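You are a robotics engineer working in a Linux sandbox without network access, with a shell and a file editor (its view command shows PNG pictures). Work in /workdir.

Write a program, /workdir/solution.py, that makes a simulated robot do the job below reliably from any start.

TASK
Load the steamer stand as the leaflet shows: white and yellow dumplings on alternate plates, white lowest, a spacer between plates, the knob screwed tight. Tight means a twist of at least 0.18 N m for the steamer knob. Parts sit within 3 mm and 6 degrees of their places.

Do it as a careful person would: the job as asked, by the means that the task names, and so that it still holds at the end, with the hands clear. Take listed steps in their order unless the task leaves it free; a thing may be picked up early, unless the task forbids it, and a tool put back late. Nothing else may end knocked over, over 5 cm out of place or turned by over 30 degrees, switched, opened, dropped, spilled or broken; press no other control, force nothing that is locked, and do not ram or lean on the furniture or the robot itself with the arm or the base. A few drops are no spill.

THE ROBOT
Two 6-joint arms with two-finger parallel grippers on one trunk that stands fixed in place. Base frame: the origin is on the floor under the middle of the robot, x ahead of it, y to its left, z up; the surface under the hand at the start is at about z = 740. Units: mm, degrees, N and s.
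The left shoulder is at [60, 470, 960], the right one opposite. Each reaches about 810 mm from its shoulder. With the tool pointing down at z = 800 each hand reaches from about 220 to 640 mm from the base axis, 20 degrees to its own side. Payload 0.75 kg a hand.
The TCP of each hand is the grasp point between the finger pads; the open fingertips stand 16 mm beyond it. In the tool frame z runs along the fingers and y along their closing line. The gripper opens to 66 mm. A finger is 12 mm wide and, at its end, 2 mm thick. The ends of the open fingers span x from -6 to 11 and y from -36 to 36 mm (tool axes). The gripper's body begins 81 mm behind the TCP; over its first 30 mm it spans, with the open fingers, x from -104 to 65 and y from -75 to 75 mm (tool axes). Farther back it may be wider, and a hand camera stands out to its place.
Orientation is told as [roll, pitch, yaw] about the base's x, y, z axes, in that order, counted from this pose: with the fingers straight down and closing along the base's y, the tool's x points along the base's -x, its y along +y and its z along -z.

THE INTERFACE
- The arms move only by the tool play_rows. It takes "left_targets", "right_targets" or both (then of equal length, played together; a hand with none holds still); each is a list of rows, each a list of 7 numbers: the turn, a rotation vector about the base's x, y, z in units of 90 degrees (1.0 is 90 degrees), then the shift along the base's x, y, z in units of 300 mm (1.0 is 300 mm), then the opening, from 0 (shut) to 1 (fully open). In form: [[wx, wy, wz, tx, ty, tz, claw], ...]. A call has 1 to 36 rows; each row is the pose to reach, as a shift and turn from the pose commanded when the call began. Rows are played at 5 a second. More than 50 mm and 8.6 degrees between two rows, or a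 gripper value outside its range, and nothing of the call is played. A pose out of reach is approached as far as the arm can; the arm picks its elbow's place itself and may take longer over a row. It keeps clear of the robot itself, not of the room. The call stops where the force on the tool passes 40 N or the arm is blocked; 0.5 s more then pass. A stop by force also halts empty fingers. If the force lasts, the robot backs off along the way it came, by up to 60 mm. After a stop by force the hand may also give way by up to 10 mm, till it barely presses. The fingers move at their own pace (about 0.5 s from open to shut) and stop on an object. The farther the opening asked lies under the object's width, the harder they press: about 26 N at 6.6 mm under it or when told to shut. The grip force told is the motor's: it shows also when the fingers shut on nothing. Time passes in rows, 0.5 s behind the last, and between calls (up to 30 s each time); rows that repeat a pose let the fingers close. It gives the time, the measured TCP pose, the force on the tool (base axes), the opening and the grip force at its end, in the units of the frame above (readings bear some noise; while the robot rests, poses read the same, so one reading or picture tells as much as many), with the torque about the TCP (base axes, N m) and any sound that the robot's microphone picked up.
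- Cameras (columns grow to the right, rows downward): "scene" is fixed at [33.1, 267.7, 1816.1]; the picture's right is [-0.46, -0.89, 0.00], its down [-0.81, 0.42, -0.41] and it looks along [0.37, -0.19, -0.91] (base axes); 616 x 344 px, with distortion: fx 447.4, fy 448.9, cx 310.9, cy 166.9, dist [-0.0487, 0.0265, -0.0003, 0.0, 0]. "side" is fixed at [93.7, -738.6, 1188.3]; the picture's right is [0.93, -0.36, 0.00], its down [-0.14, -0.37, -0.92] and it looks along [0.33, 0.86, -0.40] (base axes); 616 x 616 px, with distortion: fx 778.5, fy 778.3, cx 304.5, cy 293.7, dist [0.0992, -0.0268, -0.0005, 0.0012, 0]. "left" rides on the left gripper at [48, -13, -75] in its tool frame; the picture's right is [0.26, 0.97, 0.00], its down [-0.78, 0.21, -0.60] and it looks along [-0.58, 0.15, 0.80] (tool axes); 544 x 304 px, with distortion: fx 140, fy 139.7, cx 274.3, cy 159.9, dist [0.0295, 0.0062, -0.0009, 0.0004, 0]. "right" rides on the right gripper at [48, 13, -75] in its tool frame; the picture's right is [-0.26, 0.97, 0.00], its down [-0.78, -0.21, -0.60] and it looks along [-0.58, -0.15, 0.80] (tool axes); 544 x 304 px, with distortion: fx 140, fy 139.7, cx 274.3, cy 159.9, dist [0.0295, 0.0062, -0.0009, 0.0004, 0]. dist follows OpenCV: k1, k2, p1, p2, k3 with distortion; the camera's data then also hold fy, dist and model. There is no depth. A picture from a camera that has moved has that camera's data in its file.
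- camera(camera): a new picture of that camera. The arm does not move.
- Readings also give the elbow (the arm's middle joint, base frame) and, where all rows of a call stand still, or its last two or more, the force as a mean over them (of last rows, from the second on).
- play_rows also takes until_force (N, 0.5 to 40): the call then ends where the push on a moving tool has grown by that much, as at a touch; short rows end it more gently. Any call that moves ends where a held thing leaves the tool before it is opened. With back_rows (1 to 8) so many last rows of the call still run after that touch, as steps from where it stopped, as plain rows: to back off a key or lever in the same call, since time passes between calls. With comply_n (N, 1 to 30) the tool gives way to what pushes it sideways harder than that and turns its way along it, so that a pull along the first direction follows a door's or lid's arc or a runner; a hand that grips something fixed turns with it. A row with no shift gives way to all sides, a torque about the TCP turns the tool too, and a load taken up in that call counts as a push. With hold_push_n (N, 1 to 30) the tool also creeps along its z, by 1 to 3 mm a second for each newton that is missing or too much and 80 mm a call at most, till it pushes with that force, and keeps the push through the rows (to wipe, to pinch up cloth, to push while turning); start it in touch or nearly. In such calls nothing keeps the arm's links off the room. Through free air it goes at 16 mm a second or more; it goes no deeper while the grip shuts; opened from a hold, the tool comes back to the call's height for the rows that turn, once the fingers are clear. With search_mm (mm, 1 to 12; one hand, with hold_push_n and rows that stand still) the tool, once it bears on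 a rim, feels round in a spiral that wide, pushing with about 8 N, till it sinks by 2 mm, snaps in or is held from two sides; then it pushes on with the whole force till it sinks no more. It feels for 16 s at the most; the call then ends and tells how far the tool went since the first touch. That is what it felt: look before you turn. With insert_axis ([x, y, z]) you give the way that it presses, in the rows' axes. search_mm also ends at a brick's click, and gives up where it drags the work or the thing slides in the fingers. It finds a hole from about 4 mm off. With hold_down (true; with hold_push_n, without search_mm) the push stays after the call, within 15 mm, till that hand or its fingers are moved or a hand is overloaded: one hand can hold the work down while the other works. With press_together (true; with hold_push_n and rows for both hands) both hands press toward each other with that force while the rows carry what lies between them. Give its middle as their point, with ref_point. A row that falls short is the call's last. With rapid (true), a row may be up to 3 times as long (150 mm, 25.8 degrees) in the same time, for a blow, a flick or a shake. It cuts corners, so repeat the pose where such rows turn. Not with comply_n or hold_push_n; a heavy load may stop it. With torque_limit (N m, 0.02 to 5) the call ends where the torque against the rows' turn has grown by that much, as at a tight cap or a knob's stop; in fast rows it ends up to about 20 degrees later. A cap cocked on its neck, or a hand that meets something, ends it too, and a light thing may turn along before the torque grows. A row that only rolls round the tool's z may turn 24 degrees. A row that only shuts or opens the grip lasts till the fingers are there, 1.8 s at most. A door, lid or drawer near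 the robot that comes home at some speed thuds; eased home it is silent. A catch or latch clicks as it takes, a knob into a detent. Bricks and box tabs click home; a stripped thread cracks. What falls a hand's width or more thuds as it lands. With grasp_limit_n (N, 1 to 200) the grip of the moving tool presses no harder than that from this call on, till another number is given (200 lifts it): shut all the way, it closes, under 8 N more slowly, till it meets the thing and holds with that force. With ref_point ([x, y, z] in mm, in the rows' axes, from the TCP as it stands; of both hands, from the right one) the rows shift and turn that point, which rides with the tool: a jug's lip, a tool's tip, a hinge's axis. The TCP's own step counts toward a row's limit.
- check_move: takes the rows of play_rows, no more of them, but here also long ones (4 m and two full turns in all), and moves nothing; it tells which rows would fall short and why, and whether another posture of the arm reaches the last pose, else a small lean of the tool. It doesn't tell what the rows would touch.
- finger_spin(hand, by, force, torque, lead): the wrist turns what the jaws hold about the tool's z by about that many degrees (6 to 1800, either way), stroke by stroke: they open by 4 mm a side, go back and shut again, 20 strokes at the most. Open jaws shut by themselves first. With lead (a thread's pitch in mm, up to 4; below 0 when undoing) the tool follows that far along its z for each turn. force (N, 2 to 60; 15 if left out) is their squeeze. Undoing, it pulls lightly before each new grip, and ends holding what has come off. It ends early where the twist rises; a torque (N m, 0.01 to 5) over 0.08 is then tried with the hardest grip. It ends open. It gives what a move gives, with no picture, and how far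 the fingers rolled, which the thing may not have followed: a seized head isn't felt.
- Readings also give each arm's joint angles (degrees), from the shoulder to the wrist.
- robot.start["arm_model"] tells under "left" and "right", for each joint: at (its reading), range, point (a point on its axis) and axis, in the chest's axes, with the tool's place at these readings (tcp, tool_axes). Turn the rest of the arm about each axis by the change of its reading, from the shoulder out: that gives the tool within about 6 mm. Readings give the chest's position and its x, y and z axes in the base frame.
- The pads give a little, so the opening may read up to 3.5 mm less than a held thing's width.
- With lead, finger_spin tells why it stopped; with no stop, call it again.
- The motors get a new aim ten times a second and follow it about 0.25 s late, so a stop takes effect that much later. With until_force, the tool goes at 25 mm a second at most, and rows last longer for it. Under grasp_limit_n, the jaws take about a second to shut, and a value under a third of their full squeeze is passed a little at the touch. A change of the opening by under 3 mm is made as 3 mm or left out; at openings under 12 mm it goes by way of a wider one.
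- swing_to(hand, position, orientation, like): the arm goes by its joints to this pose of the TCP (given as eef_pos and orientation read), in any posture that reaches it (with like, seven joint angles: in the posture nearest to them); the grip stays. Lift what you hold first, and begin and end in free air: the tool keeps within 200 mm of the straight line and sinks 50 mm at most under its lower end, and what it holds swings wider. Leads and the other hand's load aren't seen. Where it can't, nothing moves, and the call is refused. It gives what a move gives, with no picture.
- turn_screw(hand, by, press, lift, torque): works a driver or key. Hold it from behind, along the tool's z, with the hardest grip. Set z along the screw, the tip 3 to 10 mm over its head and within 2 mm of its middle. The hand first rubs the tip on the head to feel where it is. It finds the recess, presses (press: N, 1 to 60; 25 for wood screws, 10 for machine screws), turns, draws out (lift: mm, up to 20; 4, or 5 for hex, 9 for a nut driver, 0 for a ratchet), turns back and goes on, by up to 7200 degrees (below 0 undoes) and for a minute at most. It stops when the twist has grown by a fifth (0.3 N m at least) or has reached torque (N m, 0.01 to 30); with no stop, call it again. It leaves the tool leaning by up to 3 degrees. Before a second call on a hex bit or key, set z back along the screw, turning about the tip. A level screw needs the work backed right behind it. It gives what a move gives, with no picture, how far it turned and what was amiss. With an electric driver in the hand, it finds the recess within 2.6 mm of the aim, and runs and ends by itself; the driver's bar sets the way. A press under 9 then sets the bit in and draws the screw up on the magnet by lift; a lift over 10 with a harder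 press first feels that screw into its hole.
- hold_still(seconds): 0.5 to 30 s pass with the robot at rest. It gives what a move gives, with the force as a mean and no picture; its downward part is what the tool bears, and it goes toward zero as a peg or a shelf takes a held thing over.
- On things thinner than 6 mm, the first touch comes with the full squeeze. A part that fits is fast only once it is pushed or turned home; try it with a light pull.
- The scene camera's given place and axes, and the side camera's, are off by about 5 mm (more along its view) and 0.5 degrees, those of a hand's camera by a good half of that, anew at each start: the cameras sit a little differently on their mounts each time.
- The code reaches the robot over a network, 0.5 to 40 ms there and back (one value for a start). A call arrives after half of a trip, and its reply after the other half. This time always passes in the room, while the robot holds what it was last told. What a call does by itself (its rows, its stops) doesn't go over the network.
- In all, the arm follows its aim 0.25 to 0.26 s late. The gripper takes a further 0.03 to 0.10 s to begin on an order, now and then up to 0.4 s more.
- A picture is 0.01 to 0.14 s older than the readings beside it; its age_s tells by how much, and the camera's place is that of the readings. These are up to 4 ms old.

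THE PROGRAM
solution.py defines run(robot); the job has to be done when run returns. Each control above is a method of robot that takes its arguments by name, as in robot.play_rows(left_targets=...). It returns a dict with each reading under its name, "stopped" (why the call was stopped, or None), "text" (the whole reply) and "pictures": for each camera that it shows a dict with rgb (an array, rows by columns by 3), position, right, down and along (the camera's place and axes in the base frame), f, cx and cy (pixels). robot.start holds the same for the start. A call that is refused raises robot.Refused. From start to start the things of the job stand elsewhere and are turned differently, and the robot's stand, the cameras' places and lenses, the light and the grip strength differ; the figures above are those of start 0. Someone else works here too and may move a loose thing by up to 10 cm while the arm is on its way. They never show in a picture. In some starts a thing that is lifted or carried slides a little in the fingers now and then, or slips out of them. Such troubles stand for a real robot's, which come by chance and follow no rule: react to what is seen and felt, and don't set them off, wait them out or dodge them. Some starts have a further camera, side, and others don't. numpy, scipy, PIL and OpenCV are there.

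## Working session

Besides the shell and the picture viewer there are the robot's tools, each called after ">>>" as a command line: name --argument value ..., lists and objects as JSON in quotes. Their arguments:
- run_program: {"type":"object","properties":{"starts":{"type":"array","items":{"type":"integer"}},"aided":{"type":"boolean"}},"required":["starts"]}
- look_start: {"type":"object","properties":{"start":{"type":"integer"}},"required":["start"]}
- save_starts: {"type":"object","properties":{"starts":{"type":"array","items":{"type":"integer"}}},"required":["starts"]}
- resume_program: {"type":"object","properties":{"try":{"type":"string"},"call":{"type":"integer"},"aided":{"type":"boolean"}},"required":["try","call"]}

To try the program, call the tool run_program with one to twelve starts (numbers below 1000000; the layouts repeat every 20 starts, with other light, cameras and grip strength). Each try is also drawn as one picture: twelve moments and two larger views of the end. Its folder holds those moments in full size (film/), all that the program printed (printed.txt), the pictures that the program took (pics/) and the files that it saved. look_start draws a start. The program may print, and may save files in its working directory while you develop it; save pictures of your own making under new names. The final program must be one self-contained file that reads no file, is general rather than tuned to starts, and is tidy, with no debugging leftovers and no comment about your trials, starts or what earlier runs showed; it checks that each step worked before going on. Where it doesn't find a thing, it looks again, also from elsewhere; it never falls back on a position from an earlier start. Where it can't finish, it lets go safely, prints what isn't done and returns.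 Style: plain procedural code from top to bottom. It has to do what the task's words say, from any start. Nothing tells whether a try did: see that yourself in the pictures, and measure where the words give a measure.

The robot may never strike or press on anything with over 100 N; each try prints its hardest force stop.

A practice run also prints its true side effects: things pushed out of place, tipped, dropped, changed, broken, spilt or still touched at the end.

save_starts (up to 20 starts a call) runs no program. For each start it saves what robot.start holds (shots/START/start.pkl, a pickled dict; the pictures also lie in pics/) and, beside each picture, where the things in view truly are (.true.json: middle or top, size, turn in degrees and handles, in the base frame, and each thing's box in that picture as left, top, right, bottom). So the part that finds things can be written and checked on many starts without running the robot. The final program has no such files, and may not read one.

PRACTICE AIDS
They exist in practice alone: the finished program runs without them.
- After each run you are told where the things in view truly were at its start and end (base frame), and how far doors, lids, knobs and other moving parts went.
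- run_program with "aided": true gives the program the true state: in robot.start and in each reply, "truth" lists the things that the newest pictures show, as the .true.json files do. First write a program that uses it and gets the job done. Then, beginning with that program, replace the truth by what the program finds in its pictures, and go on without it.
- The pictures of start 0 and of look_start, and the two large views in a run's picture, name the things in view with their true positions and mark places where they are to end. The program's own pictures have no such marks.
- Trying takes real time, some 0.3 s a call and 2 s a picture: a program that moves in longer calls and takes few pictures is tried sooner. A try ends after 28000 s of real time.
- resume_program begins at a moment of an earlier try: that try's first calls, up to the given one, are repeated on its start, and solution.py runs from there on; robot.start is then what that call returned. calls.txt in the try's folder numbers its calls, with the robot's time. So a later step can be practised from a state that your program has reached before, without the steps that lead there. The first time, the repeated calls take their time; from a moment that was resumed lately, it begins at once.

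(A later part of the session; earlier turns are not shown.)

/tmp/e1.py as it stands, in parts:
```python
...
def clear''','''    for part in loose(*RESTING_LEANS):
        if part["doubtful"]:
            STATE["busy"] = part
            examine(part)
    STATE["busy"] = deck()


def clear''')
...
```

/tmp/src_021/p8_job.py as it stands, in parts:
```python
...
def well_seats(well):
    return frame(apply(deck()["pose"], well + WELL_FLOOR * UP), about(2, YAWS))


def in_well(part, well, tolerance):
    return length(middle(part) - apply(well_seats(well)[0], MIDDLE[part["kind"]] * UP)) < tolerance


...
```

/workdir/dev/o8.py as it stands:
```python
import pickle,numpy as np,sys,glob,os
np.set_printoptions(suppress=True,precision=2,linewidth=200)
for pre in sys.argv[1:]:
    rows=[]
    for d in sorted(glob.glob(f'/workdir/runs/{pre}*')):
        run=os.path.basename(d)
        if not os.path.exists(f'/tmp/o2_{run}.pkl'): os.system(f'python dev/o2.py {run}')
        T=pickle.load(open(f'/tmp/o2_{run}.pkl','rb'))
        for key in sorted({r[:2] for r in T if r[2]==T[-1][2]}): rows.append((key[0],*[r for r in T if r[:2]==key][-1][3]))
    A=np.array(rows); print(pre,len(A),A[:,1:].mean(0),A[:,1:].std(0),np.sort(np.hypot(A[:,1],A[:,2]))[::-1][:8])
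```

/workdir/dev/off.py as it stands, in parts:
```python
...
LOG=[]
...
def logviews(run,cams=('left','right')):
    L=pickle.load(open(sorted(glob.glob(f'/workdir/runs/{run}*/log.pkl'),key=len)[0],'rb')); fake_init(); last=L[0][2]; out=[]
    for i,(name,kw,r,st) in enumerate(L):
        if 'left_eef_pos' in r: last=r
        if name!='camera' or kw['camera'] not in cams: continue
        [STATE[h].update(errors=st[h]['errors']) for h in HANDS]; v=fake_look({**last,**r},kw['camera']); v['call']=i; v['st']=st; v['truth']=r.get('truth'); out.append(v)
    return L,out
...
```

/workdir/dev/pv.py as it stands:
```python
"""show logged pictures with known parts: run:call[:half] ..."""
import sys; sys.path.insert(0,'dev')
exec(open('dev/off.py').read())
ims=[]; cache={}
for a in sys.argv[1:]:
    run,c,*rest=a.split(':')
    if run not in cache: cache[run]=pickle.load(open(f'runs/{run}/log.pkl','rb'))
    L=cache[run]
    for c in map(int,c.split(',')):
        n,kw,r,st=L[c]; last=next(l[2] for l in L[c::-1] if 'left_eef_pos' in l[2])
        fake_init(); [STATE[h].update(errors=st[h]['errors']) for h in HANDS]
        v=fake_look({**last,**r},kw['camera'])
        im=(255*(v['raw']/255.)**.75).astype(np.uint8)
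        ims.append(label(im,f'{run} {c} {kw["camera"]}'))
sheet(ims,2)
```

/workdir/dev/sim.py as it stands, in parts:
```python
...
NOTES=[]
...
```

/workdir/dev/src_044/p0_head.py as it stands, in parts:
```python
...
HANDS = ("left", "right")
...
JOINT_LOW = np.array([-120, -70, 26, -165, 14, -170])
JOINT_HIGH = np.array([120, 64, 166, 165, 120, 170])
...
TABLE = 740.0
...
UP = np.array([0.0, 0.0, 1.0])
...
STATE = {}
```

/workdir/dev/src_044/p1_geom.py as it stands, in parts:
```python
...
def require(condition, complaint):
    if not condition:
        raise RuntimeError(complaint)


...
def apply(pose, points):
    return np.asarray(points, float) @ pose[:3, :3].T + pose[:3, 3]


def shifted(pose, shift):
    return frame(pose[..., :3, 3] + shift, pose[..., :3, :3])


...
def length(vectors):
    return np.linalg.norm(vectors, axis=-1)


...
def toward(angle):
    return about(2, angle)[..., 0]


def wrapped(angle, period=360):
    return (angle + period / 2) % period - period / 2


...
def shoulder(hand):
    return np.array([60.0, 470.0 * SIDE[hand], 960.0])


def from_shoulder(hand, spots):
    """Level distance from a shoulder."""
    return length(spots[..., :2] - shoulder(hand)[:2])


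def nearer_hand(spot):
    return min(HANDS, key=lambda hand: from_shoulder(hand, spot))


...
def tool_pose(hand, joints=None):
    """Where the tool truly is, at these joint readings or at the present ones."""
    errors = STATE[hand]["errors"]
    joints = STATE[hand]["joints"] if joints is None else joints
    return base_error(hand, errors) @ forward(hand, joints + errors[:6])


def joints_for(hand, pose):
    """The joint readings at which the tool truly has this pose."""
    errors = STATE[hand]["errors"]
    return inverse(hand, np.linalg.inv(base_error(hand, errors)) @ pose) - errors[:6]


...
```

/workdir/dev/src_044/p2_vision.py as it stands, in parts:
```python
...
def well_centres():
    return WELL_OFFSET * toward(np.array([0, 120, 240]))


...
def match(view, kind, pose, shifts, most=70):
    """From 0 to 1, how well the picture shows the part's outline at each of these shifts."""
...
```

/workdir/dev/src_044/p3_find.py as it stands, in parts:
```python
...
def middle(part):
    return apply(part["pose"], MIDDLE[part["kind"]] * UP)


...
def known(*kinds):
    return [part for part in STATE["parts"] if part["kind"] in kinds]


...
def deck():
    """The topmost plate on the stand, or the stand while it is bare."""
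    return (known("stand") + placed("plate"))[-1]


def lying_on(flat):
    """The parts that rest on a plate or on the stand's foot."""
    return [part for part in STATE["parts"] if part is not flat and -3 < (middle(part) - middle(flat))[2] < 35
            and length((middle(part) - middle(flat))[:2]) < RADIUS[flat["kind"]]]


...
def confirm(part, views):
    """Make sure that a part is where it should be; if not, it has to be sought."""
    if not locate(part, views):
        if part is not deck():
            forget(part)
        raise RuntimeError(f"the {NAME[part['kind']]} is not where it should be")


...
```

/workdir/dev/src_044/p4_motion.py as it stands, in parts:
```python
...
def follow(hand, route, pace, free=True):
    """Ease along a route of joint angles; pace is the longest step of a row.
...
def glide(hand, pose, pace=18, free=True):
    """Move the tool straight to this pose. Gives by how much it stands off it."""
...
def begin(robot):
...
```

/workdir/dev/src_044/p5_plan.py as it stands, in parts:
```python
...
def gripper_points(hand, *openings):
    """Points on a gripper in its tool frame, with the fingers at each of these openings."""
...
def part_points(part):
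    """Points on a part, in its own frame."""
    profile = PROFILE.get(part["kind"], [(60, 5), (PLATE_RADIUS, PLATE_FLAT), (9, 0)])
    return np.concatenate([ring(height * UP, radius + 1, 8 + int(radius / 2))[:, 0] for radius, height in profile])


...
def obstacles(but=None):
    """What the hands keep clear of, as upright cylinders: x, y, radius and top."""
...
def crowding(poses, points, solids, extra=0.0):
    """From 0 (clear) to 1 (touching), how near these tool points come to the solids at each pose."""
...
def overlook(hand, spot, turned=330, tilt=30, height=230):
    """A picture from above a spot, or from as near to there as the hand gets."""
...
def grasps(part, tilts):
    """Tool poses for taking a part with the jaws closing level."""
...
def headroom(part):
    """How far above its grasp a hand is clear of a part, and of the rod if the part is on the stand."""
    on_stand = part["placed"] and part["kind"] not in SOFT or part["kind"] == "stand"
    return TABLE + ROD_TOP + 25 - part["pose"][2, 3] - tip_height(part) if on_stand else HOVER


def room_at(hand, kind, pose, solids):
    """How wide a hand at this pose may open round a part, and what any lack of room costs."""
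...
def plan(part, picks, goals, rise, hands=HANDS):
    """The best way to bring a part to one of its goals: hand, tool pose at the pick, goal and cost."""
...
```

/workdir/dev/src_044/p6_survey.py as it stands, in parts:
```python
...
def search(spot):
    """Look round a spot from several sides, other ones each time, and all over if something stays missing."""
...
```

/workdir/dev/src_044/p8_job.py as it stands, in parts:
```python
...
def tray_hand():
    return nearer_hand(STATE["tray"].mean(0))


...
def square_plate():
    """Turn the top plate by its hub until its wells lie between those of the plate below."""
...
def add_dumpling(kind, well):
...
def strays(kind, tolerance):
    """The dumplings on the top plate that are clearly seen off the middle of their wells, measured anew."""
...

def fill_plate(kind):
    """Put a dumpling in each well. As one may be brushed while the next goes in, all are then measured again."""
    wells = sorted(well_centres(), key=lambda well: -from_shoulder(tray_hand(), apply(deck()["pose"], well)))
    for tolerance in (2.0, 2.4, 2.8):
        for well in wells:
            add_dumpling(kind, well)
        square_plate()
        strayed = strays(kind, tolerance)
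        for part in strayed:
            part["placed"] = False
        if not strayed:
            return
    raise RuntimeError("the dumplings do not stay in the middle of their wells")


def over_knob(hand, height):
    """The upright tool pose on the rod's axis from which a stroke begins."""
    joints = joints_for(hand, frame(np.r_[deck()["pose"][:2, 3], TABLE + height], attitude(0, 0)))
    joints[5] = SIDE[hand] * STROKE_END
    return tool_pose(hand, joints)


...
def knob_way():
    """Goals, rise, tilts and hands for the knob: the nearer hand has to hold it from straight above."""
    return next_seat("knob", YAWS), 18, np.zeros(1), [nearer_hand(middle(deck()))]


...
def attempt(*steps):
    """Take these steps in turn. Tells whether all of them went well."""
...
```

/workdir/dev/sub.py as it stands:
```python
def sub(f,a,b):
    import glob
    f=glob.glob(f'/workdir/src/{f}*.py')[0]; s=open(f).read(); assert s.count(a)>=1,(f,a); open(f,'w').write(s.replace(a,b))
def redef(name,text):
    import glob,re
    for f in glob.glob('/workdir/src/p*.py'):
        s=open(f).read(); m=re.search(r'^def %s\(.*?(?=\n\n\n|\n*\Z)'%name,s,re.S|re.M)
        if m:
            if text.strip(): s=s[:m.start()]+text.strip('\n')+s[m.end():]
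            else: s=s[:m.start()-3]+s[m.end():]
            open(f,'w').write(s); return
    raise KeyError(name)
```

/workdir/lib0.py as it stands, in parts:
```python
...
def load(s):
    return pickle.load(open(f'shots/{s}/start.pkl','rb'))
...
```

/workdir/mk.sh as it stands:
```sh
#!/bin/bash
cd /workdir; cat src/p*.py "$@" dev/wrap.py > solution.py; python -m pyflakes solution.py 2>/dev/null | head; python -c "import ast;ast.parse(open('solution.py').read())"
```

```bash
cd /workdir && grep -n "Mishap\|== take" runs/044_start93/trace.txt | cut -c1-140 | tail -8; awk '/== take knob/{c++} c>=3' runs/044_start93/trace.txt | cut -c1-150 | awk '/take knob/{b=""} {b=b"\n"$0} END{print b}' | head -70
```

```text
283:== take yellow 729 right head -50 tilt 30
293:== take yellow 753 right head -30 tilt 20
307:== take knob 782 right head -100 tilt 0
309:Mishap: the knob is not where it should be.
311:Mishap: stopped in row 2 (right hand): the force on the tool passed its limit at 40 N (the readings are from after the stop); the comman
320:== take yellow 808 right head 80 tilt 20
331:== take plate 831 right head 70 tilt 30
340:== take knob 845 right head -100 tilt 0

== take knob 845 right head -100 tilt 0
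  locate 847 right knob [393.42  10.72 739.18] [0.25 0.12] yaw -0.0 score 0.86 share 0.90 
  width 26.4
  gauge 853 [-0.18 -0.23 -0.51] [-0.04 -1.37 -0.  ] share 0.82 0.82 width 26.4
  gauge 856 [ 0.3   0.1  -0.53] [-0.1  -0.65 -0.  ] share 0.79 0.79 width 26.4
  locate 856 right plate [ 460.57 -107.4   875.5 ] [-0.26  0.54] yaw 13.0 score 0.88 share 0.85 
  knob on [ 0.28 -0.52  1.28] [ 0.96 -0.2  28.29]
  pressed [ 0.18 -0.61  1.28]
  locate 864 right plate [ 461.3  -107.88  875.82] [ 0.74 -0.48] yaw 11.5 score 0.84 share 0.73 
  depth 865 [ 461.38 -107.73  876.15] 0.8214285714285714
  rolled [ 0.98 -1.11 -0.1 ]
  pull [-1.58 -2.31  3.23]
  depth 867 [ 459.93 -109.9   878.08] 0.8045977011494253
  locate 873 right plate [ 461.66 -108.88  875.88] [ 0.35 -0.99] yaw 15.0 score 0.81 share 0.74 
  screwed 105 0.04 0.00 [ 462.3  -110.62  932.28] [-15.0, -11.6, 4.6] 25.4
  screwed 210 0.03 -0.01 [ 460.79 -108.82  931.76] [-1.6, -0.7, 13.3] 25.4
  screwed 310 0.04 0.00 [ 461.78 -108.22  931.54] [3.5, 2.1, 11.2] 25.4
  locate 890 right plate [ 461.58 -108.32  875.77] [-0.08  0.56] yaw 15.8 score 0.78 share 0.65 
  screwed 415 0.08 0.04 [ 461.68 -108.92  932.94] [-3.5, -3.3, 7.2] 26.4
  screwed 520 0.02 -0.02 [ 462.38 -109.31  932.56] [1.9, 1.3, 11.1] 26.4
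  screwed 621 0.04 0.00 [ 461.79 -109.62  932.27] [-14.0, -11.0, 4.5] 26.4
  locate 905 right plate [ 461.45 -108.42  875.87] [-0.13 -0.1 ] yaw 15.1 score 0.79 share 0.73 
  screwed 726 0.06 0.02 [ 462.4  -110.92  931.99] [10.3, 8.5, 18.7] 26.4
  screwed 831 0.05 0.01 [ 460.4  -108.82  931.47] [4.8, 4.5, 12.5] 26.4
  screwed 931 0.02 -0.02 [ 461.59 -107.71  931.26] [6.2, 4.4, 11.3] 26.4
  locate 921 right plate [ 461.64 -108.77  875.39] [ 0.19 -0.35] yaw 15.3 score 0.81 share 0.71 
  screwed 1036 0.06 0.02 [ 461.58 -109.12  932.74] [-0.9, -1.2, 5.1] 26.4
  screwed 1141 0.03 -0.01 [ 462.18 -109.32  932.14] [8.1, 4.4, 11.4] 26.4
  screwed 1242 0.03 -0.01 [ 461.99 -109.42  931.75] [15.3, 13.3, 13.6] 26.4
  locate 936 right plate [ 460.52 -108.83  875.84] [-1.13 -0.07] yaw 15.9 score 0.80 share 0.76 
  screwed 1347 0.02 -0.02 [ 460.01 -108.72  928.36] [-11.9, -9.5, 0.4] 25.4
  screwed 1452 0.04 0.00 [ 460.81 -110.13  928.07] [-12.6, -10.5, -0.2] 25.4
  screwed 1476 0.03 -0.01 [ 461.11 -110.23  927.86] [-9.4, -9.4, -0.4] 25.4
  screwed 1500 0.06 0.02 [ 461.2  -110.34  927.75] [-2.9, -4.7, 2.6] 25.4
  screwed 1524 0.03 -0.01 [ 461.   -110.34  927.55] [5.7, 3.9, 5.2] 25.4
  screwed 1548 0.06 0.02 [ 460.8  -110.15  927.34] [-4.4, -4.6, 1.5] 25.4
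  locate 955 right plate [ 460.39 -109.11  875.95] [-0.13 -0.27] yaw 15.4 score 0.74 share 0.67 
  screwed 1572 0.06 0.02 [ 460.8  -109.52  931.17] [-1.6, -2.4, 7.0] 26.4
  screwed 1596 0.08 0.04 [ 460.91 -109.51  931.09] [9.1, 8.1, 14.8] 26.4
  screwed 1620 0.07 0.03 [ 460.8  -109.52  930.98] [-3.1, -2.8, 7.2] 26.4
  screwed 1644 0.06 0.02 [ 460.7  -109.62  930.97] [-9.7, -8.5, 3.8] 26.4
  screwed 1668 0.06 0.02 [ 460.61 -109.62  930.88] [-6.4, -6.4, 3.5] 26.4
  screwed 1692 0.08 0.04 [ 460.41 -109.62  930.88] [0.4, -1.1, 6.7] 26.4
  screwed 1716 0.07 0.03 [ 460.41 -109.62  930.78] [-11.8, -12.2, 1.5] 26.4
  screwed 1740 0.07 0.03 [ 460.51 -109.52  930.67] [0.9, 0.2, 6.7] 26.4
  screwed 1764 0.05 0.01 [ 460.51 -109.52  930.58] [3.0, 2.6, 9.1] 26.4
  screwed 1788 0.04 0.00 [ 460.41 -109.52  930.48] [3.5, 2.4, 8.1] 26.4
  screwed 1812 0.07 0.03 [ 460.51 -109.52  930.37] [-11.7, -10.1, 2.5] 26.4
  screwed 1836 0.09 0.05 [ 460.4  -109.53  930.36] [-3.2, -2.3, 5.1] 26.4
  screwed 1859 0.20 0.16 [ 460.61 -109.62  930.27] [-9.0, -9.3, 2.7] 26.4
  locate 979 right plate [ 460.89 -109.22  874.65] [ 0.5  -0.11] yaw 15.3 score 0.82 share 0.86 
  screwed 1867 0.26 0.22 [ 461.49 -109.71  933.96] [14.3, 12.6, 9.8] 26.4
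  screwed 1875 0.41 0.37 [ 461.49 -109.7   933.97] [6.4, 4.3, 6.1] 26.4
The steamer is loaded and its knob is tight.
```

```bash
cd /workdir && sed -n 9,34p runs/044_start83/trace.txt | cut -c1-150
```

```text
stand shift [455.95  12.55 746.01] [415.95 -72.45 740.  ]
== take stand 52 right head 90 tilt 47
  locate 54 right stand [456.18  12.88 740.01] [0.23 0.33] yaw 0.0 score 0.55 share 0.69 
  width 7.5
  locate 63 right stand [416.58 -69.56 740.01] [0.63 2.89] yaw 0.0 score 0.63 share 0.72 
  locate 66 left stand [415.82 -69.41 740.02] [-0.76  0.15] yaw 0.0 score 0.55 share 0.72 
== take plate 68 left head 40 tilt 47
  locate 69 left plate [496.36 411.83 740.25] [-0.21 -0.52] yaw 87.1 score 0.78 share 0.84 
  width 18.3
  gauge 75 [ 0.35  0.06 -0.27] [ 0.1   0.31 -0.19] share 0.86 0.86 width 18.3
  gauge 78 [-0.09 -0.07 -0.11] [0.26 0.1  0.06] share 0.92 0.92 width 18.3
  watch 84 0.79 0.79
  in 85 [ 0.76 -1.39  1.04]
  in 86 [ 1.82 -2.04  7.34]
  in 88 [ 1.8  -0.81  2.56]
  watch 89 0.72 0.72
  in 94 [ 0.52 -0.32 -0.26]
  locate 98 left plate [415.87 -68.88 749.29] [0.05 0.53] yaw 20.4 score 0.94 share 0.97 
  locate 101 left plate [416.31 -68.53 749.3 ] [0.43 0.35] yaw 20.7 score 0.94 share 0.98 
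== take spacer 103 left head -130 tilt 47
  locate 105 left spacer [302.58  33.3  739.8 ] [ 0.77 -0.02] yaw 0.0 score 0.92 share 0.82 
  width 17.4
  gauge 111 [-0.26 -0.06 -0.34] [ 0.01 -1.1   0.01] share 0.98 0.98 width 17.4
  [call 112 play_rows stopped: stopped in row 7 (left hand): the held thing left the tool; the commanded pose is now the measured one]
Mishap: the spacer slipped out of the fingers.
  on the rod? spacer 0.1189627
```

```bash
cd /workdir && sed -n 303,340p runs/044_start93/trace.txt | cut -c1-170; python - <<'E'
import pickle,numpy as np
L=pickle.load(open('runs/044_start93/log.pkl','rb'))
for i in range(778,800):
    n,kw,r,st=L[i]
    if n=='camera': print(i,'cam',kw['camera']); continue
    h=[k for k in kw if 'targets' in k][0].split('_')[0]
    print(i,h,len(kw[h+'_targets']),r[h+'_eef_pos'],r[h+'_orientation'],r[h+'_contact_force'],r['stopped'] and r['stopped'][:30])
E
```

```text
  locate 781 right plate [ 449.58 -103.77  875.32] [ 0.17 -0.1 ] yaw 13.7 score 0.94 share 0.95 
  recheck 781 1.1 score 0.95 share 0.94
  recheck 781 0.7 score 0.94 share 1.00
  recheck 781 0.8 score 0.93 share 1.00
== take knob 782 right head -100 tilt 0
  locate 783 right knob [410.62   0.88 753.5 ] [17.23 -9.89] yaw 174.2 score 0.11 share 0.27 lean 89
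Mishap: the knob is not where it should be.
  [call 784 play_rows stopped: stopped in row 2 (right hand): the force on the tool passed its limit at 40 N (the readings are from after the stop); the commanded pose is
Mishap: stopped in row 2 (right hand): the force on the tool passed its limit at 40 N (the readings are from after the stop); the commanded pose is now the measured one.
  on the rod? knob []
  find knob (393,10,765)0.86 (393,10,764)0.85L3 (395,-71,761)0.23L85
  examine 804 knob 4 [393.23  10.46 738.67] 740.0 [393.17  10.59 765.18] lean 0 head 31 best 1.21 up 1.21 score 0.85
  locate 807 right plate [ 461.24 -108.31  875.43] [11.66 -4.53] yaw -9.6 score 0.93 share 0.85 
  recheck 807 5.3 score 0.16 share 0.25
  recheck 807 4.8 score 0.04 share 0.04
  recheck 807 4.3 score 0.93 share 0.97
  locate 807 right yellow [ 429.68 -139.95  878.71] [-3.93  1.37] yaw 6.7 score 0.93 share 0.97 
== take yellow 808 right head 80 tilt 20
  locate 809 right yellow [ 429.88 -139.8   878.74] [0.2  0.15] yaw 6.7 score 0.95 share 1.00 
  width 28.3
  gauge 815 [ 1.25 -0.67  0.82] [-0.03  0.01 -0.01] share 0.61 0.62 width 28.8
  gauge 817 [-0.04 -0.34  0.26] [-0.02  0.03 -0.01] share 0.70 0.70 width 28.8
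  locate 817 right plate [ 461.21 -108.05  875.08] [-0.03  0.26] yaw -9.8 score 0.75 share 0.60 
  set down [0.08 0.66 0.88]
  locate 830 right plate [ 461.95 -108.07  875.82] [ 0.74 -0.02] yaw -9.3 score 0.87 share 0.68 
  locate 830 right yellow [ 434.49 -141.66  878.74] [0.07 0.08] yaw 0.3 score 0.95 share 1.00 
  off by [0.07 0.08]
stagger 22.62108810635135
== take plate 831 right head 70 tilt 30
  locate 832 right plate [ 462.15 -107.51  875.51] [0.2  0.56] yaw -9.4 score 0.92 share 0.86 
  width 18.0
  locate 837 right plate [ 461.61 -107.83  875.73] [-0.54 -0.32] yaw -9.1 score 0.83 share 0.86 
  locate 842 right plate [ 461.06 -107.79  875.67] [-0.55  0.04] yaw 13.2 score 0.87 share 0.85 
  locate 844 right plate [ 460.83 -107.94  875.27] [-0.23 -0.15] yaw 13.2 score 0.92 share 0.92 
  recheck 844 6.8 score 0.11 share 0.22
  recheck 844 1.4 score 0.31 share 0.35
  recheck 844 0.9 score 0.93 share 0.99
== take knob 845 right head -100 tilt 0
778 right 36 [452.5, -104.8, 974.0] [0.2, 31.2, -105.6] [-2.0, -1.3, 3.4] None
779 right 2 [453.0, -104.7, 973.2] [-1.7, 31.2, -109.2] [-7.4, -5.5, 0.0] None
780 right 3 [450.1, -106.8, 957.2] [-2.3, 30.9, -109.8] [2.2, 2.3, 5.1] None
781 cam right
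782 right 26 [393.4, 30.8, 877.8] [-1.8, -7.7, 80.7] [-5.7, 1.9, 30.2] None
783 cam right
784 right 6 [394.4, 28.2, 884.2] [-2.3, -7.8, 80.8] [-10.9, -17.9, 2.2] stopped in row 2 (right hand):
785 right 6 [392.8, 29.0, 933.2] [-1.5, -7.3, 81.3] [-0.2, -0.8, 1.9] None
786 right 25 [375.0, 26.3, 959.8] [-1.6, 31.3, -94.4] [12.5, 16.0, 0.1] None
787 cam right
788 right 26 [380.6, -401.8, 1011.4] [0.0, 0.0, 86.7] [12.5, 2.8, 1.5] None
789 left 26 [329.2, -40.5, 894.1] [1.4, 32.3, 89.3] [-7.2, 13.8, 1.3] None
790 cam left
791 left 9 [378.0, 94.6, 892.5] [-1.9, 28.4, 40.2] [-11.0, 8.4, -0.1] None
792 cam left
793 left 15 [311.6, 26.4, 896.3] [-3.2, -0.6, -59.6] [-8.5, 16.4, 0.0] None
794 cam left
795 left 13 [393.1, 48.8, 826.1] [1.2, -18.0, -141.5] [-12.6, 12.2, 2.2] None
796 cam left
797 left 14 [393.6, 13.0, 821.6] [-2.7, -25.1, -52.0] [6.7, -9.9, -6.5] None
798 cam left
799 left 3 [393.0, 13.3, 861.1] [-2.6, -25.2, -52.0] [0.4, 0.6, -8.1] None
```

```bash
cd /workdir && cat > dev/t9.py <<'E'
import sys; exec(open('/workdir/dev/off.py').read())
import copy
L,V=logviews('044_start93')
v=next(v for v in V if v['call']==781)
STATE.update(copy.deepcopy(v['st']['full']))
for h in HANDS: STATE[h]={**STATE[h],**v['st'][h]}
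part=known('knob')[0]
goals,rise,tilts,hands=knob_way()
hand,grasp,_,cost=plan(part,grasps(part,tilts),goals,rise,hands)
print(cost,headroom(part),grasp[:3,3])
pose=shifted(grasp,headroom(part)*UP); opening=room_at(hand,'knob',grasp,obstacles(part))[0]
arm=STATE[hand]
points = gripper_points(hand, *np.linspace(arm["width"], opening, 3))
ends = np.array([tool_pose(hand), pose]); solids = obstacles(None)
print(ends[:,:3,3])
for level in np.arange(ends[:, 2, 3].min(), max(ends[:, 2, 3].max() + 1, TABLE + 340), 20):
    rises = np.maximum(level - ends[:, 2, 3], 0)
    stops = np.clip(joints_for(hand, shifted(ends, np.outer(rises, UP))), JOINT_LOW, JOINT_HIGH)
    stops[0, 5] = arm["joints"][5] + wrapped(stops[0, 5] - arm["joints"][5])
    way = tool_pose(hand, np.linspace(*stops, 40))
    c=crowding(way, points, solids, 12)
    print(round(level),c.max().round(2),c.argmax(),stops.round().tolist())
    if c.max()<.1: break
print(way[::4,:3,3])
kw=L[782][1]; print(np.array(kw['right_targets'])[::3]*[90,90,90,300,300,300,66]); print(L[782][2]['text'][:300])
E
python dev/t9.py; python dev/pv.py 044_start93:781,783
```

```text
4.432608634569414 45.0 [393.4   10.76 770.  ]
[[ 449.17 -103.54  953.85]
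 [ 393.4    10.76  815.  ]]
815 1.0 9 [[36.0, 21.0, 87.0, 25.0, 50.0, 133.0], [55.0, 58.0, 41.0, 2.0, 80.0, -24.0]]
835 1.0 10 [[36.0, 21.0, 87.0, 25.0, 50.0, 133.0], [55.0, 57.0, 40.0, 2.0, 83.0, -24.0]]
855 1.0 11 [[36.0, 21.0, 87.0, 25.0, 50.0, 133.0], [55.0, 56.0, 37.0, 2.0, 86.0, -24.0]]
875 1.0 12 [[36.0, 21.0, 87.0, 25.0, 50.0, 133.0], [55.0, 56.0, 34.0, 2.0, 90.0, -24.0]]
895 1.0 31 [[36.0, 21.0, 87.0, 25.0, 50.0, 133.0], [55.0, 57.0, 29.0, 2.0, 94.0, -24.0]]
915 1.0 16 [[36.0, 21.0, 87.0, 25.0, 50.0, 133.0], [55.0, 58.0, 26.0, 2.0, 100.0, -24.0]]
935 1.0 11 [[36.0, 21.0, 87.0, 25.0, 50.0, 133.0], [55.0, 62.0, 26.0, 2.0, 107.0, -24.0]]
955 1.0 17 [[36.0, 21.0, 87.0, 25.0, 50.0, 133.0], [55.0, 60.0, 26.0, 2.0, 108.0, -24.0]]
975 1.0 36 [[36.0, 20.0, 84.0, 24.0, 53.0, 135.0], [55.0, 58.0, 26.0, 2.0, 110.0, -24.0]]
995 0.12 28 [[36.0, 19.0, 82.0, 23.0, 57.0, 136.0], [55.0, 56.0, 26.0, 2.0, 112.0, -24.0]]
1015 0.0 0 [[36.0, 18.0, 79.0, 22.0, 60.0, 138.0], [55.0, 55.0, 26.0, 2.0, 114.0, -24.0]]
[[ 449.17 -103.54 1015.  ]
 [ 442.77  -90.28 1006.7 ]
 [ 435.77  -78.68  998.13]
 [ 428.2   -68.65  989.44]
 [ 420.08  -60.11  980.77]
 [ 411.41  -52.96  972.23]
 [ 402.14  -47.12  963.94]
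 [ 392.24  -42.52  955.99]
 [ 381.63  -39.09  948.46]
 [ 370.24  -36.78  941.41]]
[[  -0.59   -1.48    2.83    0.3     4.73    2.52   42.  ]
 [  -6.27  -10.51   24.73   -2.95   24.79  -12.43   42.  ]
 [ -11.03  -18.92   46.97   -7.51   43.39  -28.56   42.  ]
 [ -14.76  -26.69   69.49  -13.31   60.46  -45.66   42.  ]
 [ -17.29  -33.79   92.25  -20.32   75.93  -63.52   42.  ]
 [ -18.36  -40.14  115.21  -28.47   89.74  -81.93   42.  ]
 [ -17.6   -45.64  138.31  -37.74  101.81 -100.68   42.  ]
 [ -14.44  -50.14  161.46  -48.08  112.08 -119.57   42.  ]
 [   9.04   48.74 -165.48  -56.85  118.79 -134.24   42.  ]]
clock: 1140.5
left_eef_pos: [381.8, 403.5, 1013.8]
left_orientation: [0.0, 0.3, -87.1]
left_contact_force: [8.6, -2.3, 0.7]
left_ft_torque: [-0.12, -0.23, -0.02]
left_grip_width: 66.0
left_grasp_force: 0.0
left_joint angles: [11.8, -5.0, 0.0, 104.7, -0.3, 80.4, -75.3]
left_elbow: [92.0, 462.8, 1263.
```

View /workdir/v/a.png

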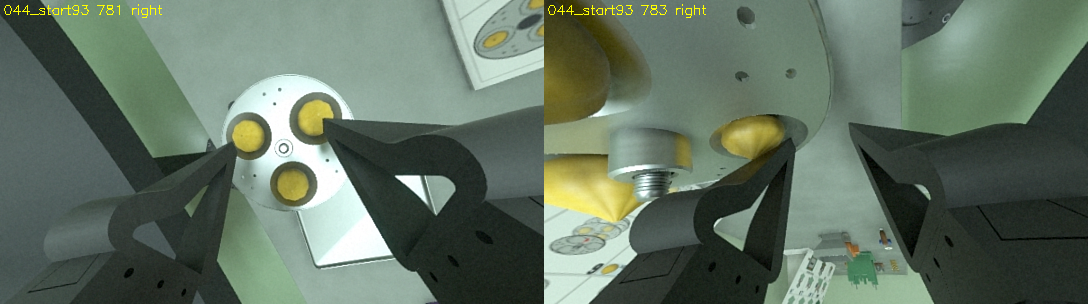

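```bash
cd /workdir && python - <<'E'
import glob,re,os,pickle,numpy as np
for f in sorted(glob.glob('runs/0[2-4]*/trace.txt')):
    T=open(f).read().split('\n')
    for i,l in enumerate(T):
        m=re.match(r'Mishap: the (spacer|knob) slipped',l)
        if not m: continue
        j=max(k for k in range(i) if T[k].startswith('== take')) if any(t.startswith('== take') for t in T[:i]) else None
        if j is None: continue
        src=re.findall(r'\[(.*?)\]',T[j+1])[0].split()[:2]
        ng=sum(t.startswith('  gauge') for t in T[j:i])
        c=re.findall(r'call (\d+).*row (\d+)',T[i-1])
        g=[int(t.split()[1]) for t in T[j:i] if t.startswith('  gauge')]
        ex=next((t for t in T[i:i+60] if t.startswith('  examine') and m[1] in t),None)
        e=ex and re.findall(r'\[(.*?)\]',ex)[1].split()
        print(f[5:-10],m[1],'tilt',T[j].split()[-1],'from',[round(float(x)) for x in src],'gauges',ng,c and (int(c[0][0])-(g[-1] if g else 0),c[0][1]),'->',e and [round(float(x)) for x in e],ex and re.findall(r'lean \d+',ex)[0],'DONE' if 'is loaded' in '\n'.join(T[-4:]) else 'no')
L=pickle.load(open('runs/044_start83/log.pkl','rb'))
for i in range(109,114):
    n,kw,r,st=L[i]
    if n!='camera': print(i,r['clock'],len(kw.get('left_targets',[])),r['left_eef_pos'],[t['centre'] for t in r.get('truth',[]) if 'spacer' in t['name']])
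E
```

```text
024_start45 spacer tilt 47 from [400, 39] gauges 0 (125, '5') -> None None no
024_start48 spacer tilt 47 from [399, 28] gauges 1 (1, '5') -> None None DONE
025_start40 spacer tilt 47 from [287, 120] gauges 1 [] -> [294, 115, 749] lean 0 no
025_start40 spacer tilt 30 from [294, 115] gauges 1 [] -> None None no
025_start42 knob tilt 30 from [316, -20] gauges 1 [] -> [265, -18, 754] lean 90 no
025_start42 spacer tilt 30 from [388, -92] gauges 0 [] -> [364, -111, 749] lean 90 no
025_start42 spacer tilt 47 from [281, 110] gauges 1 [] -> None None no
025_start45 knob tilt 20 from [322, -73] gauges 0 [] -> [322, -73, 765] lean 0 no
025_start45 spacer tilt 47 from [400, 39] gauges 1 [] -> [355, 192, 752] lean 90 no
025_start45 spacer tilt 10 from [357, 182] gauges 0 (206, '5') -> [352, 195, 753] lean 90 no
025_start45 spacer tilt 30 from [333, 58] gauges 0 [] -> [333, 59, 749] lean 0 no
025_start45 spacer tilt 37 from [324, 115] gauges 0 [] -> [298, 109, 749] lean 90 no
025_start45 knob tilt 0 from [311, -5] gauges 1 [] -> None None no
025_start46 knob tilt 42 from [378, -93] gauges 0 [] -> [377, -92, 766] lean 0 no
025_start46 spacer tilt 30 from [434, -54] gauges 1 [] -> [355, 66, 749] lean 0 no
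025_start46 spacer tilt 30 from [356, 66] gauges 0 [] -> [356, 65, 749] lean 0 no
025_start47 knob tilt 20 from [341, -62] gauges 0 [] -> [290, -113, 747] lean 1 no
025_start47 spacer tilt 20 from [367, 29] gauges 0 (90, '5') -> [366, 30, 749] lean 0 no
025_start47 spacer tilt 47 from [379, 113] gauges 1 [] -> [358, 120, 748] lean 90 no
025_start47 spacer tilt 20 from [315, 38] gauges 1 [] -> [314, 38, 749] lean 0 no
025_start47 spacer tilt -50 from [369, 117] gauges 1 [] -> [348, 62, 749] lean 90 no
025_start47 knob tilt 0 from [290, -112] gauges 0 [] -> None None no
025_start50 knob tilt 37 from [376, -15] gauges 1 [] -> [353, -127, 754] lean 3 no
025_start50 spacer tilt 42 from [440, 127] gauges 1 [] -> [443, 107, 749] lean 0 no
025_start50 spacer tilt 47 from [337, 166] gauges 0 [] -> [339, 165, 749] lean 0 no
025_start50 spacer tilt 37 from [395, -86] gauges 0 [] -> [419, -69, 749] lean 90 no
026_start43 spacer tilt 47 from [303, 33] gauges 0 (109, '5') -> [368, -2, 749] lean 90 DONE
026_start55 spacer tilt 30 from [428, 22] gauges 0 (78, '5') -> [463, 82, 749] lean 90 DONE
026_start56 spacer tilt 47 from [267, 67] gauges 0 (246, '5') -> [260, 66, 749] lean 90 DONE
033_start77 knob tilt 0 from [395, -177] gauges 2 [] -> [429, -4, 903] lean 90 no
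041_start82 spacer tilt 47 from [396, 104] gauges 1 (1, '6') -> [413, 231, 753] lean 90 DONE
043_start101 spacer tilt 47 from [318, -4] gauges 0 (153, '5') -> [290, -29, 749] lean 90 DONE
043_start101 spacer tilt 20 from [262, 23] gauges 0 (367, '5') -> [262, 25, 748] lean 0 DONE
044_start83 spacer tilt 47 from [303, 33] gauges 1 (1, '7') -> None None no
109 239.2 3 [307.8, 40.2, 755.5] [[267.0, 94.0, 750.0], [306.0, 34.0, 750.0], [262.0, 25.0, 750.0]]
110 240.7 5 [309.4, 38.7, 801.3] [[267.0, 94.0, 750.0], [307.0, 33.0, 796.0], [262.0, 25.0, 750.0]]
112 243.4 7 [309.3, 39.9, 941.6] [[267.0, 94.0, 750.0], [223.0, 171.0, 21.0], [262.0, 25.0, 750.0]]
113 244.6 2 [309.3, 39.9, 941.6] [[267.0, 94.0, 750.0], [401.0, 158.0, 9.0], [262.0, 25.0, 750.0]]
```

```bash
cd /workdir && grep -n "def from_shoulder" -A3 src/*.py | cut -d- -f3-; grep -n "def inverse" -A22 src/p1*.py | cut -d- -f2-; sed -n 1,22p dev/sim.py; tail -22 dev/sim.py; nproc
```

```text
src/p1_geom.py:98:def from_shoulder(hand, spots):
    """Level distance from a shoulder."""
    return length(spots[..., :2] - shoulder(hand)[:2])

127:def inverse(hand, pose):
    """Joint angles for a read tool pose; out of reach, the elbow comes out straight."""
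    wrist = pose[..., :3, 3] - WRIST_TO_TCP * pose[..., :3, 2] - shoulder(hand)
    span = length(wrist)
    rise = np.degrees(np.arcsin(wrist[..., 2] / span))
    excess = UPPER_ARM ** 2 - FOREARM ** 2
    upper = rise + np.degrees(np.arccos(np.clip((span + excess / span) / 2 / UPPER_ARM, -1, 1)))
    lower = rise - np.degrees(np.arccos(np.clip((span - excess / span) / 2 / FOREARM, -1, 1)))
    rest = about(1, lower) @ about(2, -bearing(wrist)) @ pose[..., :3, :3] @ about(1, -90)
    twist = np.degrees(np.arctan2(rest[..., 1, 0], -rest[..., 2, 0]))
    bend = np.degrees(np.arccos(np.clip(rest[..., 0, 0], -1, 1)))
    spin = np.degrees(np.arctan2(rest[..., 0, 1], rest[..., 0, 2]))
    side = SIDE[hand]
    return np.stack([-side * bearing(wrist), 78.75 - upper, 11.25 + upper - lower,
                     -side * twist, bend, -side * spin], -1)


def base_error(hand, errors):
    return nudged(frame(shoulder(hand)), errors[12:18]) @ frame(-shoulder(hand))


def tool_pose(hand, joints=None):
    """Where the tool truly is, at these joint readings or at the present ones."""
"""kinematic dry run of the whole job"""
import sys,io,contextlib,time,traceback
exec(open('dev/off.py').read())
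NOTES=[]
def play(hand,path,**o):
    arm=STATE[hand]; LOG.append(0)
    if joint_margin(path).min()<-3.5: NOTES.append('limit@%d %s'%(len(LOG),path[joint_margin(path).argmin()].round()))
    part=arm['holds'] or STATE.get('busy')
    path=np.linspace(np.vstack([arm['expected'],path[:-1]]),path,5,axis=1)[:,1:].reshape(-1,6)
    c=crowding(tool_pose(hand,path),gripper_points(hand,max(arm['opening'],GRIP_WIDTH[part['kind']])),obstacles(part)[:9].tolist() and np.delete(obstacles(part),[5,6,7,8],0))
    if c.max()>.95: NOTES.append('touch@%d %s %s'%(len(LOG),part['kind'],tool_pose(hand,path[c.argmax()])[:3,3].round()))
    arm.update(expected=path[-1],joints=path[-1],borne=arm['load'],width=arm['opening'] or GRIP_WIDTH[part['kind']])
    if arm['holds']: part['pose']=tool_pose(hand)@arm['grip']
    return {hand+'_ft_torque':np.zeros(3)}
look=lambda hand:{'hand':hand}
locate=lambda *a:True
gauge=watch_stand=lambda *a:None
plate_depth=lambda h:0
best_fit=lambda *a:{'score':0}
brass_shows=lambda *a:True
washed_out=lambda *a:False
def strays(kind,tolerance):
brass_shows=lambda *a:True
washed_out=lambda *a:False
def strays(kind,tolerance):
    hand=nearer_hand(middle(deck())); overlook(hand,middle(deck()),height=215)
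    d=tool_pose(hand)[:3,3]-np.r_[middle(deck())[:2],TABLE+215]
    if length(d)>5: print('overlook off',d)
    return []
tighten_knob=lambda:None
def setup(s):
    parts,err=pickle.load(open(f'dev/state{s}.pkl','rb'))
    begin(types.SimpleNamespace(start=pickle.load(open('shots/0/start.pkl','rb')),Refused=KeyError))
    STATE['parts']=parts
    for h in HANDS: STATE[h].update(errors=err[h],joints=PARKED*1.,expected=PARKED*1.)
    import inspect as _i
    src=open('src/p6_survey.py').read(); a=src.rindex('    STATE["far"] = max'); b=src.index('\n\n\n',a)
    exec('if 1:\n'+src[a:b],globals()); STATE['busy']=deck(); NOTES.clear(); LOG.clear()
if __name__=='__main__':
  for s in map(int,sys.argv[1:]):
    setup(s); buf=io.StringIO(); t=time.time(); p0=middle(deck())
    with contextlib.redirect_stdout(buf): ok=attempt(load_steamer)
    T=[l.split() for l in buf.getvalue().splitlines() if l.startswith('== take')]
    print(s,ok,p0[:2].round(),middle(deck())[:2].round(),'R%d'%length((middle(deck())-shoulder('right'))[:2]),' '.join((l[2][:2].upper() if l[4]=='left' else l[2][:2])+l[-1] for l in T),'t%d'%(time.time()-t),NOTES[:4],[l for l in buf.getvalue().splitlines() if l.startswith('Mis')],flush=True)
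2
```

```bash
cd /workdir && python - <<'E'
import sys; sys.path.insert(0,'dev')
from sub import sub, redef
redef('travel','''def ascent(hand, pose, level):
    """The joint angles that raise the tool to a level: straight up while the arm reaches, then by the shoulder."""
    above = shifted(pose, np.outer(np.linspace(0, max(level - pose[2, 3], 0), 30), UP))
    joints = np.clip(joints_for(hand, above), JOINT_LOW, JOINT_HIGH)
    last = np.cumprod(length((tool_pose(hand, joints) - above)[1:, :3, 3]) < 4).sum()
    swing = np.degrees((above[-1] - above[last])[2, 3] / from_shoulder(hand, pose[:3, 3]))
    return [joints[last]] + [joints[last] - swing * np.eye(6)[1]] * int(swing > 0.5)


def travel(hand, pose, opening=0.0):
    """Go up, across by the joints and down to a pose, no higher than it takes to keep clear of everything."""
    arm = STATE[hand]
    points = gripper_points(hand, *np.linspace(arm["width"], opening, 3))
    if arm["holds"]:
        points = np.vstack([points, apply(arm["grip"], part_points(arm["holds"]))])
    ends = np.array([tool_pose(hand), pose])
    solids = obstacles(arm["holds"])
    routes = []
    for level in np.arange(ends[:, 2, 3].min(), max(ends[:, 2, 3].max() + 1, TABLE + 340), 20):
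        up, down = [np.array(ascent(hand, end, level)) for end in ends]
        up[:, 5] = arm["joints"][5] + wrapped(up[:, 5] - arm["joints"][5])
        stops = np.vstack([up, down[::-1]])
        way = tool_pose(hand, np.linspace(stops[:-1], stops[1:], 40).reshape(-1, 6))
        nearness = crowding(way, points, solids, 12).max()
        routes.append((nearness + 0.001 * level + (nearness > 0.9), nearness, stops))
        if nearness < 0.1:
            break
    _, nearness, stops = min(routes, key=lambda route: route[0])
    if nearness > 0.5 or len(stops) > 2: print("  route", len(LOG), "%.2f" % nearness, len(stops))  # DEBUG
    require(nearness < 1, "there is no free way for the hand")
    rises = (tool_pose(hand, stops[[0, -1]]) - ends)[:, 2, 3]
    pace = 32 if arm["holds"] else 44
    if rises[0] > 5:
        glide(hand, tool_pose(hand, stops[0]), pace)
    arm["opening"] = opening
    follow(hand, [arm["expected"], *stops[1:]], pace)
    if rises[1] > 5:
        glide(hand, pose, pace)
''')
s=open('dev/sim.py').read()
s=s.replace("""print(s,ok,p0[:2].round(),middle(deck())[:2].round(),'R%d'%length((middle(deck())-shoulder('right'))[:2]),' '.join((l[2][:2].upper() if l[4]=='left' else l[2][:2])+l[-1] for l in T),""","""print(s,ok,len(T),' '.join('/'.join(l.split()[2:]) for l in buf.getvalue().splitlines() if l.startswith('  route') or l.startswith('overlook')),""")
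open('dev/sim.py','w').write(s)
E
(timeout 570 python dev/sim.py 0 1 2 3 4 5 6 7 8 9 > /tmp/s1.txt 2>&1 &  timeout 570 python dev/sim.py 10 11 12 13 14 15 16 17 18 19 > /tmp/s2.txt 2>&1; wait); cat /tmp/s1.txt /tmp/s2.txt | cut -c1-200
```

```text
0 True 21  t13 [] []
1 True 22  t11 [] []
2 True 23  t11 [] []
3 True 21  t11 [] []
4 True 21  t11 [] []
5 True 23  t11 [] []
6 True 24  t11 [] []
7 True 23  t11 [] []
8 True 25  t11 [] []
9 True 22  t11 [] []
10 True 22  t10 [] []
11 True 22  t10 [] []
12 True 22 0.00/3 0.00/3 t11 [] []
13 True 24  t11 [] []
14 True 21  t10 [] []
15 True 25  t11 [] []
16 True 22  t14 [] []
17 True 26  t12 [] []
18 True 23  t11 [] []
19 True 25  t14 [] []
```

```bash
cd /workdir && for s in 119 105 115 102 93; do grep recheck runs/044_start$s/trace.txt | awk '{printf "%s/%s/%s ",$3,substr($5,2),substr($7,2)} END{print ""}'; done; python dev/o8.py 044_start1; python dev/o4.py 044 | tail -3; grep -h -B2 "Mishap" runs/044_start115/trace.txt runs/044_start102/trace.txt | cut -c1-140
```

```text
1.9/.97/.00 1.2/.96/.00 1.0/.95/.00 1.0/.97/.00 0.4/.97/.00 1.1/.97/.00 0.3/.94/.88 0.1/.94/.96 0.7/.95/.00 0.7/.96/.99 1.0/.95/.00 0.6/.94/.99 
0.5/.96/.00 0.5/.97/.00 1.1/.97/.00 0.4/.94/.00 0.1/.96/.00 1.4/.96/.00 0.3/.95/.94 1.1/.94/.91 1.3/.95/.00 0.9/.93/.00 1.0/.95/.00 0.9/.92/.00 
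0.6/.97/.00 0.9/.97/.00 1.6/.96/.00 0.4/.97/.00 1.0/.96/.00 0.2/.96/.00 0.3/.96/.00 1.5/.96/.00 0.3/.94/.88 0.7/.95/.00 0.3/.96/.00 1.2/.95/.00 
1.0/.96/.00 0.9/.97/.00 0.3/.97/.00 0.9/.96/.00 1.2/.95/.00 0.5/.96/.00 0.6/.95/.98 0.5/.93/.87 0.1/.96/.00 0.3/.93/.00 1.1/.94/.00 1.0/.95/.00 
1.5/.96/.00 0.2/.97/.00 0.8/.96/.00 0.3/.97/.00 1.0/.97/.00 0.2/.95/.00 0.3/.95/.00 0.9/.95/.93 1.0/.95/.91 1.1/.95/.94 0.7/.94/.00 0.8/.93/.00 5.3/.16/.25 4.8/.04/.04 4.3/.93/.97 6.8/.11/.22 1.4/.31/.35 0.9/.93/.99 
044_start1 32 [ 0.23 -0.12] [0.53 0.82] [2.61 2.15 2.06 1.52 1.3  1.21 1.21 1.04]
again 12 off [-0.02  0.2 ] [0.64 0.59] miss [0.05 0.05] [0.44 0.36] z 1.13 0.59 off-miss [0.45 0.48] share<1.3,1.8 0.83 1.0
    0 [1,miss,z,tilt,prev,gauge xyz] [ 0.32  0.74 -0.22  0.64  0.14  0.06 -0.31 -0.13] rest 0.12
    1 [1,miss,z,tilt,prev,gauge xyz] [ 0.07  0.74  0.4  -0.06  0.4  -0.34  0.28 -0.01] rest 0.21
  locate 130 right stand [401.51 -58.65 739.84] [1.92 2.38] yaw 0.0 score 0.60 share 0.77 
  locate 133 left stand [408.7  -50.37 739.9 ] [7.19 8.28] yaw 0.0 score 0.08 share 0.17 
Mishap: the stand is not where it should be.
--
== take stand 94 left head -20 tilt 47
  locate 96 left stand [516.61  -1.56 739.09] [ 4.81 -1.57] yaw 0.0 score 0.12 share 0.25 
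Mishap: the stand is not where it should be.
--
  width 17.2
  [call 137 play_rows stopped: stopped in row 5 (left hand): the held thing left the tool; the commanded pose is now the measured one]
Mishap: the plate slipped out of the fingers.
```

```bash
cd /workdir && python - <<'E'
import sys,re; sys.path.insert(0,'dev')
from sub import sub, redef
s=open('src/p8_job.py').read()
a=s.index('def strays('); b=s.index('def over_knob(')
s=s[:a]+'''def fill_plate(kind):
    """Put a dumpling in each well. As one may be brushed while the next goes in, all are then measured again."""
    plate = deck()
    for tolerance in (2.0, 2.4, 2.8):
        for well in sorted(well_centres(), key=lambda well: -from_shoulder(tray_hand(), apply(plate["pose"], well))):
            add_dumpling(kind, well)
        square_plate()
        view = overlook(nearer_hand(middle(plate)), middle(plate), height=215)
        confirm(plate, [view])
        filling = [part for part in lying_on(plate) if part["kind"] == kind and part["placed"]]
        for part in filling:
            confirm(part, [view])
            part["placed"] = any(in_well(part, well, tolerance) for well in well_centres())
            print("  recheck %.1f" % min(length((part["pose"] - well_seats(well)[0])[:3, 3]) for well in well_centres()))  # DEBUG
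        if all(part["placed"] for part in filling):
            return
    raise RuntimeError("the dumplings do not stay in the middle of their wells")


'''+s[b:]
open('src/p8_job.py','w').write(s)
E
cat > dev/t10.py <<'E'
import sys; __name__='x'; exec(open('/workdir/dev/sim.py').read())
import copy
_look=look
for run in sys.argv[1:]:
    L=pickle.load(open(f'runs/{run}/log.pkl','rb'))
    import re
    c=[int(x) for x in re.findall(r'== take knob (\d+)',open(f'runs/{run}/trace.txt').read()) if int(x)>600][0]
    st=L[c-1][3]; r=L[c-2][2]
    begin(types.SimpleNamespace(start=r,Refused=KeyError))
    STATE.update(copy.deepcopy(st['full']))
    for h in HANDS: STATE[h].update(errors=st[h]['errors'])
    STATE['busy']=deck(); NOTES.clear()
    buf=io.StringIO()
    with contextlib.redirect_stdout(buf):
        ok=attempt(start_knob,withdraw)
        rng=np.random.default_rng(0); oks=[]
        for k in range(12):
            spot=np.r_[middle(deck())[:2],750]+rng.uniform(95,260)*toward(rng.uniform(0,360))
            if spot[0]<230: continue
            review=lambda *a:None
            STATE['busy']=deck()
            oks.append(attempt(lambda:search(spot),lambda:[overlook(nearer_hand(spot),spot,t,ti,65) for t,ti in ((90,-15),(180,-25),(270,-15),(335,5))]))
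        oks.append(attempt(sweep,clear_hands))
    print(run,ok,sum(oks),len(oks),' '.join('/'.join(l.split()[2:]) for l in buf.getvalue().splitlines() if l.startswith('  route')),NOTES[:5],[l for l in buf.getvalue().splitlines() if l.startswith('Mis')])
E
timeout 570 python dev/t10.py 044_start93 044_start119 044_start115 | cut -c1-400
```

```text
044_start93 True 12 12 0.00/3 0.00/3 0.00/3 0.00/3 0.00/3 0.00/4 0.00/4 0.00/3 0.00/3 [] []
044_start119 True 10 10 0.00/3 [] []
044_start115 True 12 12 0.00/3 0.00/3 0.00/4 [] []
```

```bash
cd /workdir && ./mk.sh; rm -rf dev/src_045; cp -r src dev/src_045; python - <<'E'
s=open('/workdir/dev/sim.py').read()
a=s.index('def strays'); b=s.index('tighten_knob=')
open('/workdir/dev/sim.py','w').write(s[:a]+s[b:])
E
python dev/sim.py 12
```

```text
12 True 22 0.00/3 0.00/3 t10 [] []
```

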